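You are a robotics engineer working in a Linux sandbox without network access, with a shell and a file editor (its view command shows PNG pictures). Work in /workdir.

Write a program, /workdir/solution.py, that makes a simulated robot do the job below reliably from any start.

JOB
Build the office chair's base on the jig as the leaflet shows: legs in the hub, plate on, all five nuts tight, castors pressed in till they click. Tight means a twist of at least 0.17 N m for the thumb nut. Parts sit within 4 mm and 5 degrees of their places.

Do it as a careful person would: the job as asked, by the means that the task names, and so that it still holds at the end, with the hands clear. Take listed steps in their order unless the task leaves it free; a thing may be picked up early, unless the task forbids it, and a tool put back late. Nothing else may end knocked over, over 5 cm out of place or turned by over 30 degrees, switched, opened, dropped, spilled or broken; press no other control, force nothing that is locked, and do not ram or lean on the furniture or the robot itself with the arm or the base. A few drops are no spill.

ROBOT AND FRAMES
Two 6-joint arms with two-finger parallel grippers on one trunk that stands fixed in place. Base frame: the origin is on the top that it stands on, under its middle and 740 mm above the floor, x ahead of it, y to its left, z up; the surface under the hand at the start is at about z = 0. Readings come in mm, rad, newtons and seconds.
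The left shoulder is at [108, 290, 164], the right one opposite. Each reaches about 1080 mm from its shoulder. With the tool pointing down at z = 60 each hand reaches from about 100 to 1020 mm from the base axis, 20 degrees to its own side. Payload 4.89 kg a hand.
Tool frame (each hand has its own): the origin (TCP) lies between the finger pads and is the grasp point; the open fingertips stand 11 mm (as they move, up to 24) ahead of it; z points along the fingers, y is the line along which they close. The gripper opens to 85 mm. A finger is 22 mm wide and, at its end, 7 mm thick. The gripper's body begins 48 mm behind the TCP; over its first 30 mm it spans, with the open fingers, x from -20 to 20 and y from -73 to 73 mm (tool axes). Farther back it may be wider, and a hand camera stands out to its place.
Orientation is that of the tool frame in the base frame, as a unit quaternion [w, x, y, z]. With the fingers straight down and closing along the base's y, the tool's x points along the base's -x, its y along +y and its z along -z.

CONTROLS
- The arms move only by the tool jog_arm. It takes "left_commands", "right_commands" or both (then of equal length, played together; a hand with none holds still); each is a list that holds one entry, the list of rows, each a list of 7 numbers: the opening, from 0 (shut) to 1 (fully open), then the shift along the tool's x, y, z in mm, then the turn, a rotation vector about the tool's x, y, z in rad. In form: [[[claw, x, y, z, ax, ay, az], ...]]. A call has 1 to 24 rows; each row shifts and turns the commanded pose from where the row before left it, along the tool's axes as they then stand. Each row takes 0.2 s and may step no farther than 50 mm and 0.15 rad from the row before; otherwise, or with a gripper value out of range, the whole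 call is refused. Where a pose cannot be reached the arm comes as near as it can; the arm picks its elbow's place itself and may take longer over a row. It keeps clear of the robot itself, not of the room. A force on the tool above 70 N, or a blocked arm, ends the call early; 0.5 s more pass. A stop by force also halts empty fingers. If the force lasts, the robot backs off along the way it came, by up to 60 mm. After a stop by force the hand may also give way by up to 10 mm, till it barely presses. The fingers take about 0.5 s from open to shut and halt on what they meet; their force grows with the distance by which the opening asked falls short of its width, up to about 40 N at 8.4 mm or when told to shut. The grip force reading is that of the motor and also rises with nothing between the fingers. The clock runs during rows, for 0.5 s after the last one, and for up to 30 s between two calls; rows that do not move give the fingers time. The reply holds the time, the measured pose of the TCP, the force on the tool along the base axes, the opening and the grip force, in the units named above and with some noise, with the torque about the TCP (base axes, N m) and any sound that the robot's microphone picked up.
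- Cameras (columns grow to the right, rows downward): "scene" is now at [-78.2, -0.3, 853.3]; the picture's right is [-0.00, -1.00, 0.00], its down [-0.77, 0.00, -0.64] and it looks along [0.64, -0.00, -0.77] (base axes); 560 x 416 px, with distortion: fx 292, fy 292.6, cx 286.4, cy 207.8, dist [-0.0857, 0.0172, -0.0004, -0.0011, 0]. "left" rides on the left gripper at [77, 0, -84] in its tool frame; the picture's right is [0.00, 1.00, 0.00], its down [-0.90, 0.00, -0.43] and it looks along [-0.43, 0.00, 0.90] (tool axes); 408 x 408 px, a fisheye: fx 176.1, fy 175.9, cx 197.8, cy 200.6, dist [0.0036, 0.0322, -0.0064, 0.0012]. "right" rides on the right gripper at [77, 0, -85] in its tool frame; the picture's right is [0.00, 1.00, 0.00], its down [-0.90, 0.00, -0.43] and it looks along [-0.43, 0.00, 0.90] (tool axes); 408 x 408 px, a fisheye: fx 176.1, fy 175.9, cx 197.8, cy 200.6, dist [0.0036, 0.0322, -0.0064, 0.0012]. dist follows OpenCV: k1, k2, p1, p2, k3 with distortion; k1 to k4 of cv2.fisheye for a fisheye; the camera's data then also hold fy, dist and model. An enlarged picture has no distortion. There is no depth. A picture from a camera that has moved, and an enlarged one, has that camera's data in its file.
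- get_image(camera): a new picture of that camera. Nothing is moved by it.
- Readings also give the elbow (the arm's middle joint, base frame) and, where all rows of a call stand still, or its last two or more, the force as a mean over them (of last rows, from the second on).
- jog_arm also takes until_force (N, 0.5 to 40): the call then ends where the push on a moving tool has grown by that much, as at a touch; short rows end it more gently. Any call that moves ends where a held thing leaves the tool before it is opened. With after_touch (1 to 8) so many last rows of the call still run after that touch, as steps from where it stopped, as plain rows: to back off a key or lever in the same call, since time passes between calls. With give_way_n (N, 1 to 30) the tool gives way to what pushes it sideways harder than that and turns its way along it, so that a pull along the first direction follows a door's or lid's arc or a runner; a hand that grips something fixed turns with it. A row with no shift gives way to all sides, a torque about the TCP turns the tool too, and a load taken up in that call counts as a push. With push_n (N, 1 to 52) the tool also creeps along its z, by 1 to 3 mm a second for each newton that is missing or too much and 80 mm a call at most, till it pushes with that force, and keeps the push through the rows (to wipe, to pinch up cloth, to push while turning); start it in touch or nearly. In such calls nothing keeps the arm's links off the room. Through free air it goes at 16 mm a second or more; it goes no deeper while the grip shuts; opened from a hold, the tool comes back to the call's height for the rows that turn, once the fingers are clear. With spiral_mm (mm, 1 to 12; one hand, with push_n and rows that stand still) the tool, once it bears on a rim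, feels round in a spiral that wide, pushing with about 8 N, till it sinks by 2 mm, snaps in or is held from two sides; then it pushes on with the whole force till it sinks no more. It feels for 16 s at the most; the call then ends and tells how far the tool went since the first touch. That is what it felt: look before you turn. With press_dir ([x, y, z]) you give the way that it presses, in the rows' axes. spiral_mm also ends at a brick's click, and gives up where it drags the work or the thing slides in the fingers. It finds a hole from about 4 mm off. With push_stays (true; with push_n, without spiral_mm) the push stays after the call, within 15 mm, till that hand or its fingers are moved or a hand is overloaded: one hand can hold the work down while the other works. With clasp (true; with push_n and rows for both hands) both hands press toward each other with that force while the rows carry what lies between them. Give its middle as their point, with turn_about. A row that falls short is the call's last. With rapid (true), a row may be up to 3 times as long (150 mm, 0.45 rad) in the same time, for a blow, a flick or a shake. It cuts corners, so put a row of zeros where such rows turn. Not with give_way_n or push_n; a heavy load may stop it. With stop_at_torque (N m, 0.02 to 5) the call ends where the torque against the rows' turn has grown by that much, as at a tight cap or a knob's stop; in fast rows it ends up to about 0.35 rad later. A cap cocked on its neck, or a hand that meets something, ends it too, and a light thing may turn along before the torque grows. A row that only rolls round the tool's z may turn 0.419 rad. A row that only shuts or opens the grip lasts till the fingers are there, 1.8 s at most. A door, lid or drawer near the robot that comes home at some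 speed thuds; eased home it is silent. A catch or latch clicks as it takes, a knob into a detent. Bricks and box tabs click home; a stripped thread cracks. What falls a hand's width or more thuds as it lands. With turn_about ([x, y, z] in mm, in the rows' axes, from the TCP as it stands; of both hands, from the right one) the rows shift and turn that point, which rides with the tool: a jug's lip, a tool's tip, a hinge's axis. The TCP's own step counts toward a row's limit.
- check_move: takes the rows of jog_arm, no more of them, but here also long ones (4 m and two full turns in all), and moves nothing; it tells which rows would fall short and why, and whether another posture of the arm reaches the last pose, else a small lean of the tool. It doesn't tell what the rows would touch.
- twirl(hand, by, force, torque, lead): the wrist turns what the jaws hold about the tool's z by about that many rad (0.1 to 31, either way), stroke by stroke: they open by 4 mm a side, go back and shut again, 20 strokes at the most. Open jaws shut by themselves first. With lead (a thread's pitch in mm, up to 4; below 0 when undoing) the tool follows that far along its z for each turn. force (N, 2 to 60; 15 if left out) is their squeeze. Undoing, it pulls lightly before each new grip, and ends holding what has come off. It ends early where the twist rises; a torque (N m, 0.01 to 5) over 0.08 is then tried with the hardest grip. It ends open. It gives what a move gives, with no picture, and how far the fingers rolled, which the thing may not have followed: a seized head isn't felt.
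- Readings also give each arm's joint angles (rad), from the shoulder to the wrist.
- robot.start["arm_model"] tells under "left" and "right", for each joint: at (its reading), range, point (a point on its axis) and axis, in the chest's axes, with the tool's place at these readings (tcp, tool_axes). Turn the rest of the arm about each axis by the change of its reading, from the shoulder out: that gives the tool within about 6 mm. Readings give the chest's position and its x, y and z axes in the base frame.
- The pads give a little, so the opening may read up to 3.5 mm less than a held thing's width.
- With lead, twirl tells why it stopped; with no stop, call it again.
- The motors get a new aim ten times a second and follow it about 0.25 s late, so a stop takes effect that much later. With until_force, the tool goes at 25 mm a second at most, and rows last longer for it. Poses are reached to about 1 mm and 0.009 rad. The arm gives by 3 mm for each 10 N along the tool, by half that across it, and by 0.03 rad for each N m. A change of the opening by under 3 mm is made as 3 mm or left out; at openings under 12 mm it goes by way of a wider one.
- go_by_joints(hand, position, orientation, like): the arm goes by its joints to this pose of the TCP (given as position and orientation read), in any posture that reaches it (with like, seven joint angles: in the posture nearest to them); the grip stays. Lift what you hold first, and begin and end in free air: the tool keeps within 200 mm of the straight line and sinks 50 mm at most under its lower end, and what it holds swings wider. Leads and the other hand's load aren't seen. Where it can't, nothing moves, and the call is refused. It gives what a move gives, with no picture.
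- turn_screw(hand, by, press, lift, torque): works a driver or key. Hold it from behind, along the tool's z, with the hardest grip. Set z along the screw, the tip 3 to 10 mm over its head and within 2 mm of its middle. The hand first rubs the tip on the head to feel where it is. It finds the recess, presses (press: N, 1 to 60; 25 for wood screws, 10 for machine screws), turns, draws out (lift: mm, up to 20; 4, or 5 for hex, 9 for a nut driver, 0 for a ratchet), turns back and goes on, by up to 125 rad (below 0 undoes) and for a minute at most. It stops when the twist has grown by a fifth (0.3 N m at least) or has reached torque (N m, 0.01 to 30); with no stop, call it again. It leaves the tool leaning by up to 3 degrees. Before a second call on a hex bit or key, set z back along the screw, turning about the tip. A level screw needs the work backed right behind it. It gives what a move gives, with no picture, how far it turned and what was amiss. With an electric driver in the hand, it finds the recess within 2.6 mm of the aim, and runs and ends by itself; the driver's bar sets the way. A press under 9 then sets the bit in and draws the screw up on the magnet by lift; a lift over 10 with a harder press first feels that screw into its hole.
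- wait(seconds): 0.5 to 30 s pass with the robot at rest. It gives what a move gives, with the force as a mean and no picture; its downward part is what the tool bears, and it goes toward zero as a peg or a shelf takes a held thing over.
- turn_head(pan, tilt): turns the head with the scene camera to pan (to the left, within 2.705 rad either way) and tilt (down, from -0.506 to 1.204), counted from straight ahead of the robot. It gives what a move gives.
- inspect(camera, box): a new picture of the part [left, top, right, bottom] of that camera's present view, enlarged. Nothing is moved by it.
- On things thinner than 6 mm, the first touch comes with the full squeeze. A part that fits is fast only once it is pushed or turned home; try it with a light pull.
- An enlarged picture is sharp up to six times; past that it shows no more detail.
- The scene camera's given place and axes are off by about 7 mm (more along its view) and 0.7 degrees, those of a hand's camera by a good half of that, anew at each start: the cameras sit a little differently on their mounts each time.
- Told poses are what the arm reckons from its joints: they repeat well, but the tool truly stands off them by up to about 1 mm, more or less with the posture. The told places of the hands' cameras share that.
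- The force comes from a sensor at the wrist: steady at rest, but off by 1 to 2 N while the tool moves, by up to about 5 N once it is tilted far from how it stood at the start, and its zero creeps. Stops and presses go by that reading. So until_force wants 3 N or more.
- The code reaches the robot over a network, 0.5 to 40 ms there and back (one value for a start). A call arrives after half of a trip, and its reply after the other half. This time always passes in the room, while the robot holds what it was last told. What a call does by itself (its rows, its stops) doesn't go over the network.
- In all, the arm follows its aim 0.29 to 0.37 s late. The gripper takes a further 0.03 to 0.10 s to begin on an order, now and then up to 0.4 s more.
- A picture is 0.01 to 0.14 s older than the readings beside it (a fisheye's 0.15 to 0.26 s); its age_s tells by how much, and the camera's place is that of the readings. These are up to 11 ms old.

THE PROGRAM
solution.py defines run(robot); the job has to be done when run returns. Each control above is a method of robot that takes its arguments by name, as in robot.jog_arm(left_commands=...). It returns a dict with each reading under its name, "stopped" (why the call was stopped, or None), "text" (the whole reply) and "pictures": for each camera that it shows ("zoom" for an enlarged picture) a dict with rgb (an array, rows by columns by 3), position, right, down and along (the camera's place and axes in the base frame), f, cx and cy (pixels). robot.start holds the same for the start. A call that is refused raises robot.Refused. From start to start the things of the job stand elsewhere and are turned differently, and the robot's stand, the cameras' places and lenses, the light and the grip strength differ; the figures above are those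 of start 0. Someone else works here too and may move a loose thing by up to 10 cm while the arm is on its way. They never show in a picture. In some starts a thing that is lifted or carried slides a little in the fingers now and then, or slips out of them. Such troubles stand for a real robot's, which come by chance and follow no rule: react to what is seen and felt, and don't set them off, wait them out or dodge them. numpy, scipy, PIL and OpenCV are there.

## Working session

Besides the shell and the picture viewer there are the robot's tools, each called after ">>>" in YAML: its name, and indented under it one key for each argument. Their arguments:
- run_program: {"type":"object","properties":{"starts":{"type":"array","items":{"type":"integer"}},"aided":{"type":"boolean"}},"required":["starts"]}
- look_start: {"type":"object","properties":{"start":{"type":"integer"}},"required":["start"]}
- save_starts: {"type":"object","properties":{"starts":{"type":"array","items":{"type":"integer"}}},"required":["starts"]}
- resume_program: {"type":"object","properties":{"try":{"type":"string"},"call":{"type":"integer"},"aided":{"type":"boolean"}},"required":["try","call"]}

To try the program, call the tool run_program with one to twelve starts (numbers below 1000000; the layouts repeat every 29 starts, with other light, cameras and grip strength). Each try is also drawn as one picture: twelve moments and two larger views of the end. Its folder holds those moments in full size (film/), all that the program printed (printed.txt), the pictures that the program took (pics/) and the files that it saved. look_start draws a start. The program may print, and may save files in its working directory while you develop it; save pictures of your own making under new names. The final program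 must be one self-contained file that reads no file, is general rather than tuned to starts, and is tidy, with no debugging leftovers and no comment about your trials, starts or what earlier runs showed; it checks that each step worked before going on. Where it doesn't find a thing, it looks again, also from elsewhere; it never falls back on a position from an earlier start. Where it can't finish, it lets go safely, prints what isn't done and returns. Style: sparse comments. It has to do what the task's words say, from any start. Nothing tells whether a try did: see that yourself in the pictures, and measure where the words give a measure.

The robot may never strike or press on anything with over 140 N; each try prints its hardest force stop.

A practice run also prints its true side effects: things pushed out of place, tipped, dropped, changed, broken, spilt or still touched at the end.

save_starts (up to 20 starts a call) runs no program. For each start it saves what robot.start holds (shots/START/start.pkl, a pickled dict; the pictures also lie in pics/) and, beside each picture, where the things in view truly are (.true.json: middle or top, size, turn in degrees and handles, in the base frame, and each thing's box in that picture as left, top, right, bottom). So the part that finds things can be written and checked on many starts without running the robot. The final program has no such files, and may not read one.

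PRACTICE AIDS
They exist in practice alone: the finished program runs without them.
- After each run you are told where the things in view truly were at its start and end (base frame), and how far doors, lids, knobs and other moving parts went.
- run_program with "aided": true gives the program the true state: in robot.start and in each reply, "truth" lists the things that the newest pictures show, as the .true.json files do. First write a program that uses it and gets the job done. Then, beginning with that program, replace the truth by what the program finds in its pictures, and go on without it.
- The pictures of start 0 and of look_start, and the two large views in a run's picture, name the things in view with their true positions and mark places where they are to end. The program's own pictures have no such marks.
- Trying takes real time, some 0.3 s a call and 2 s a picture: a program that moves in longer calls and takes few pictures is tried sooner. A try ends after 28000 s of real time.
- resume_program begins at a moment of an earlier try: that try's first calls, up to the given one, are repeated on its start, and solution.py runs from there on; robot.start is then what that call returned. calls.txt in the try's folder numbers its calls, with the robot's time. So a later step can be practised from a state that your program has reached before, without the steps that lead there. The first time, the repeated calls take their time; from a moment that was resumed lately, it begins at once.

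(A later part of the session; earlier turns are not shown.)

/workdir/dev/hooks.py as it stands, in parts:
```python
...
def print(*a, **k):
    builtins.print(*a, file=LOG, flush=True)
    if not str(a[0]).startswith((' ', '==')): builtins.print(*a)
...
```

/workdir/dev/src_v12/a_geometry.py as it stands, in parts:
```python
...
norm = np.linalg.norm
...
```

View /workdir/runs/059_start204/film.png

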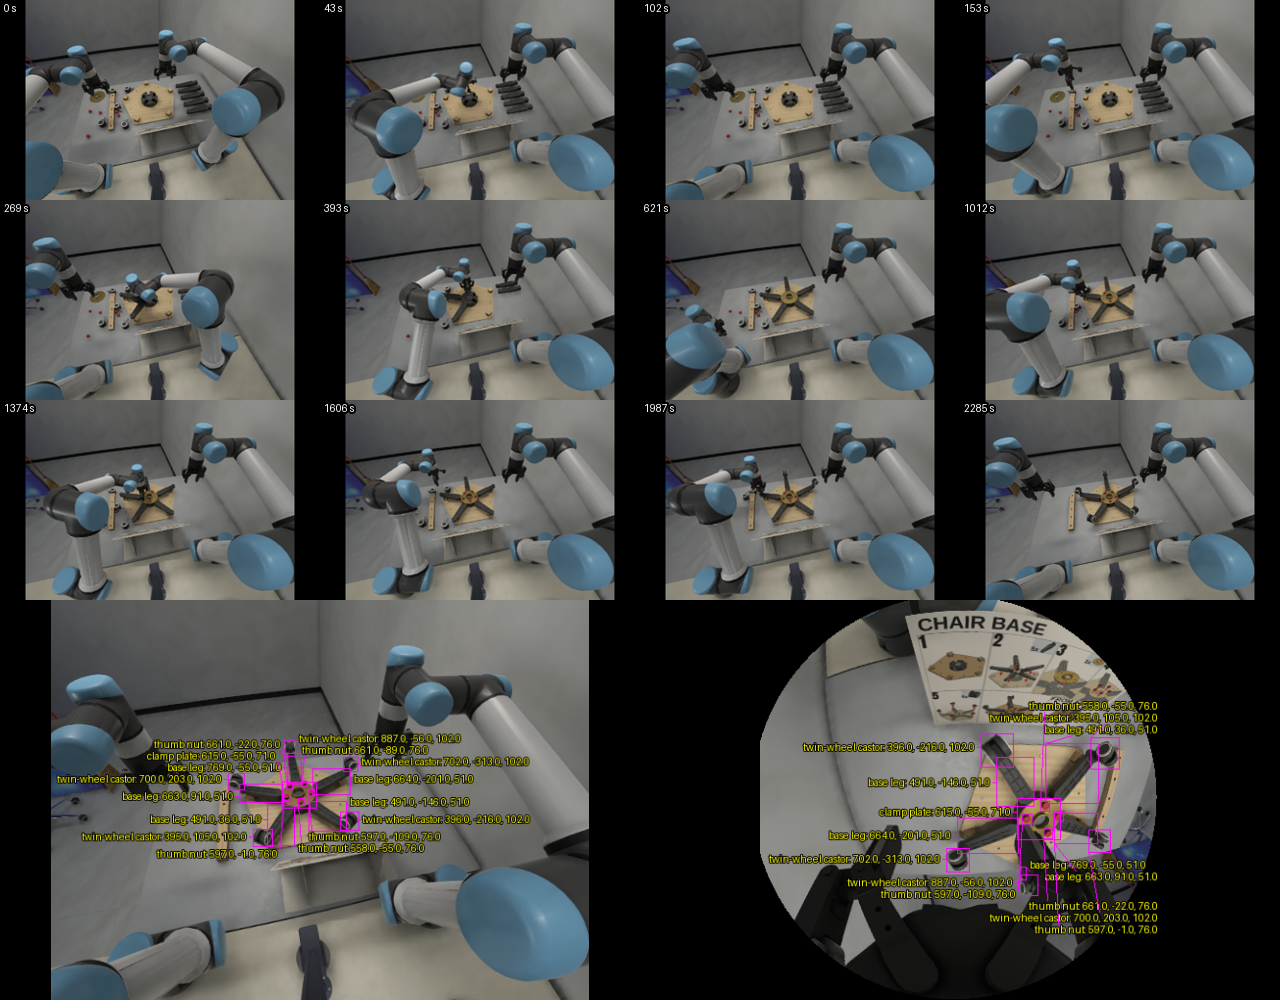

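```bash
cd /workdir/dev; cat > m059.py <<'EOF'
import numpy as np
D = {
203: ("541 4 -144;540 185 144;713 -51 -72;711 242 73;819 94 -1","665 94 -54","746 355 73;444 253 144;749 -164 -72;937 92 0;445 -65 -144","711 62;711 129;647 149;647 41;608 95"),
204: ("664 -201 -71;491 -146 -144;769 -55 0;491 36 144;663 91 72","615 -55 18","395 105 144;396 -216 -144;887 -56 0;700 203 71;702 -313 -72","661 -89;661 -22;597 -109;558 -55;597 -1"),
205: ("663 -102 -72;490 135 144;769 44 0;663 192 72;489 -45 -145","614 45 -126","393 -113 -144;394 203 144;700 -214 -72;887 44 0;699 304 72","661 78;661 11;597 99;597 -9;558 45"),
206: ("540 135 144;711 -102 -73;541 -47 -144;713 192 72;819 45 0","664 46 18","749 304 72;937 46 -1;445 204 143;446 -117 -144;746 -215 -72","608 45;711 78;711 11;647 -9;647 99"),
207: ("591 -97 -143;590 85 144;763 -151 -72;869 -6 -1;764 141 72","714 -5 18","495 155 144;987 -7 0;801 253 72;496 -167 -143;800 -263 -71","658 -5;761 28;761 -39;697 49;697 -59"),
208: ("713 -201 -72;540 -145 -144;819 -55 0;540 37 144;713 91 72","665 -55 18","444 106 144;749 204 72;937 -56 0;750 -314 -72;444 -214 -144","608 -55;711 -22;647 -1;711 -89;647 -109"),
209: ("640 -96 -144;641 86 144;813 -152 -72;919 -6 -1;812 141 72","765 -5 -126","546 156 144;849 -264 -72;848 254 72;544 -165 -144;1037 -7 0","747 49;708 -5;747 -59;811 -39;811 28"),
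210: ("920 -6 0;640 85 144;641 -96 -144;813 -151 -72;813 142 72","765 -5 90","545 155 144;545 -165 -144;1038 -6 0;850 254 72;850 -264 -72","708 -5;811 -39;747 -59;747 49;811 29"),
211: ("713 -203 -72;712 91 72;819 -57 -1;540 35 144;541 -146 -144","665 -54 162","446 -216 -144;748 204 72;937 -58 0;750 -315 -72;445 105 144","711 -89;647 -1;711 -22;647 -109;608 -55"),
212: ("762 -102 -72;591 136 144;590 -45 -144;869 44 0;762 192 72","715 46 18","798 -214 -72;496 206 144;798 304 72;987 43 0;494 -114 -144","697 -9;761 11;697 99;658 45;761 79"),
213: ("713 192 72;820 44 -1;541 -46 -143;541 136 144;713 -101 -72","666 45 90","446 -117 -144;938 43 0;749 304 72;445 205 144;750 -214 -72","711 79;608 45;711 12;647 -9;647 99"),
214: ("540 -45 -144;714 191 71;541 136 144;714 -101 -72;819 45 0","665 45 -126","445 -114 -144;752 303 72;445 205 144;751 -213 -72;937 45 0","647 -9;711 11;608 45;711 79;647 99"),
}
P = lambda s: np.array([r.split() for r in s.split(";")], float)
for k, (l, p, c, n) in D.items():
    l, p, c, n = map(P, (l, p, c, n)); hub = np.round(n.mean(0) / 5) * 5
    def off(a, r, ph=0):
        v = a[:, :2] - hub; t = np.round((np.degrees(np.arctan2(v[:, 1], v[:, 0])) - ph) / 72) * 72 + ph
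        assert len(set(t % 360)) == 5
        d = np.linalg.norm(v - r * np.c_[np.cos(np.radians(t)), np.sin(np.radians(t))], axis=1).max()
        return round(d, 1), (abs(a[:, 2] - t).max() if a.shape[1] > 2 else "")
    print(k, "leg", *off(l, 154.2), "| plate", round(np.linalg.norm(p[0, :2] - hub), 1), (p[0, 2] - 18) % 72, "| castor", *off(c, 272.3), "| nut", off(n, 57.1, 36)[0])
EOF
python3 m059.py
```

```text
203 leg 1.7 1.0 | plate 1.0 0.0 | castor 3.3 1.0 | nut 0.6
204 leg 1.5 1.0 | plate 0.0 0.0 | castor 3.0 1.0 | nut 0.6
205 leg 1.4 1.0 | plate 1.0 0.0 | castor 2.7 0.0 | nut 0.6
206 leg 1.7 1.0 | plate 1.4 0.0 | castor 3.3 1.0 | nut 0.6
207 leg 1.6 1.0 | plate 1.0 0.0 | castor 2.3 1.0 | nut 0.6
208 leg 1.4 0.0 | plate 0.0 0.0 | castor 1.3 0.0 | nut 0.6
209 leg 1.0 1.0 | plate 0.0 0.0 | castor 2.0 0.0 | nut 0.6
210 leg 1.3 0.0 | plate 0.0 0.0 | castor 1.2 0.0 | nut 0.5
211 leg 2.0 1.0 | plate 1.0 0.0 | castor 3.0 0.0 | nut 0.6
212 leg 1.0 0.0 | plate 1.0 0.0 | castor 2.0 0.0 | nut 0.5
213 leg 1.3 1.0 | plate 1.0 0.0 | castor 2.3 0.0 | nut 0.6
214 leg 1.5 1.0 | plate 0.0 0.0 | castor 3.0 0.0 | nut 0.5
```

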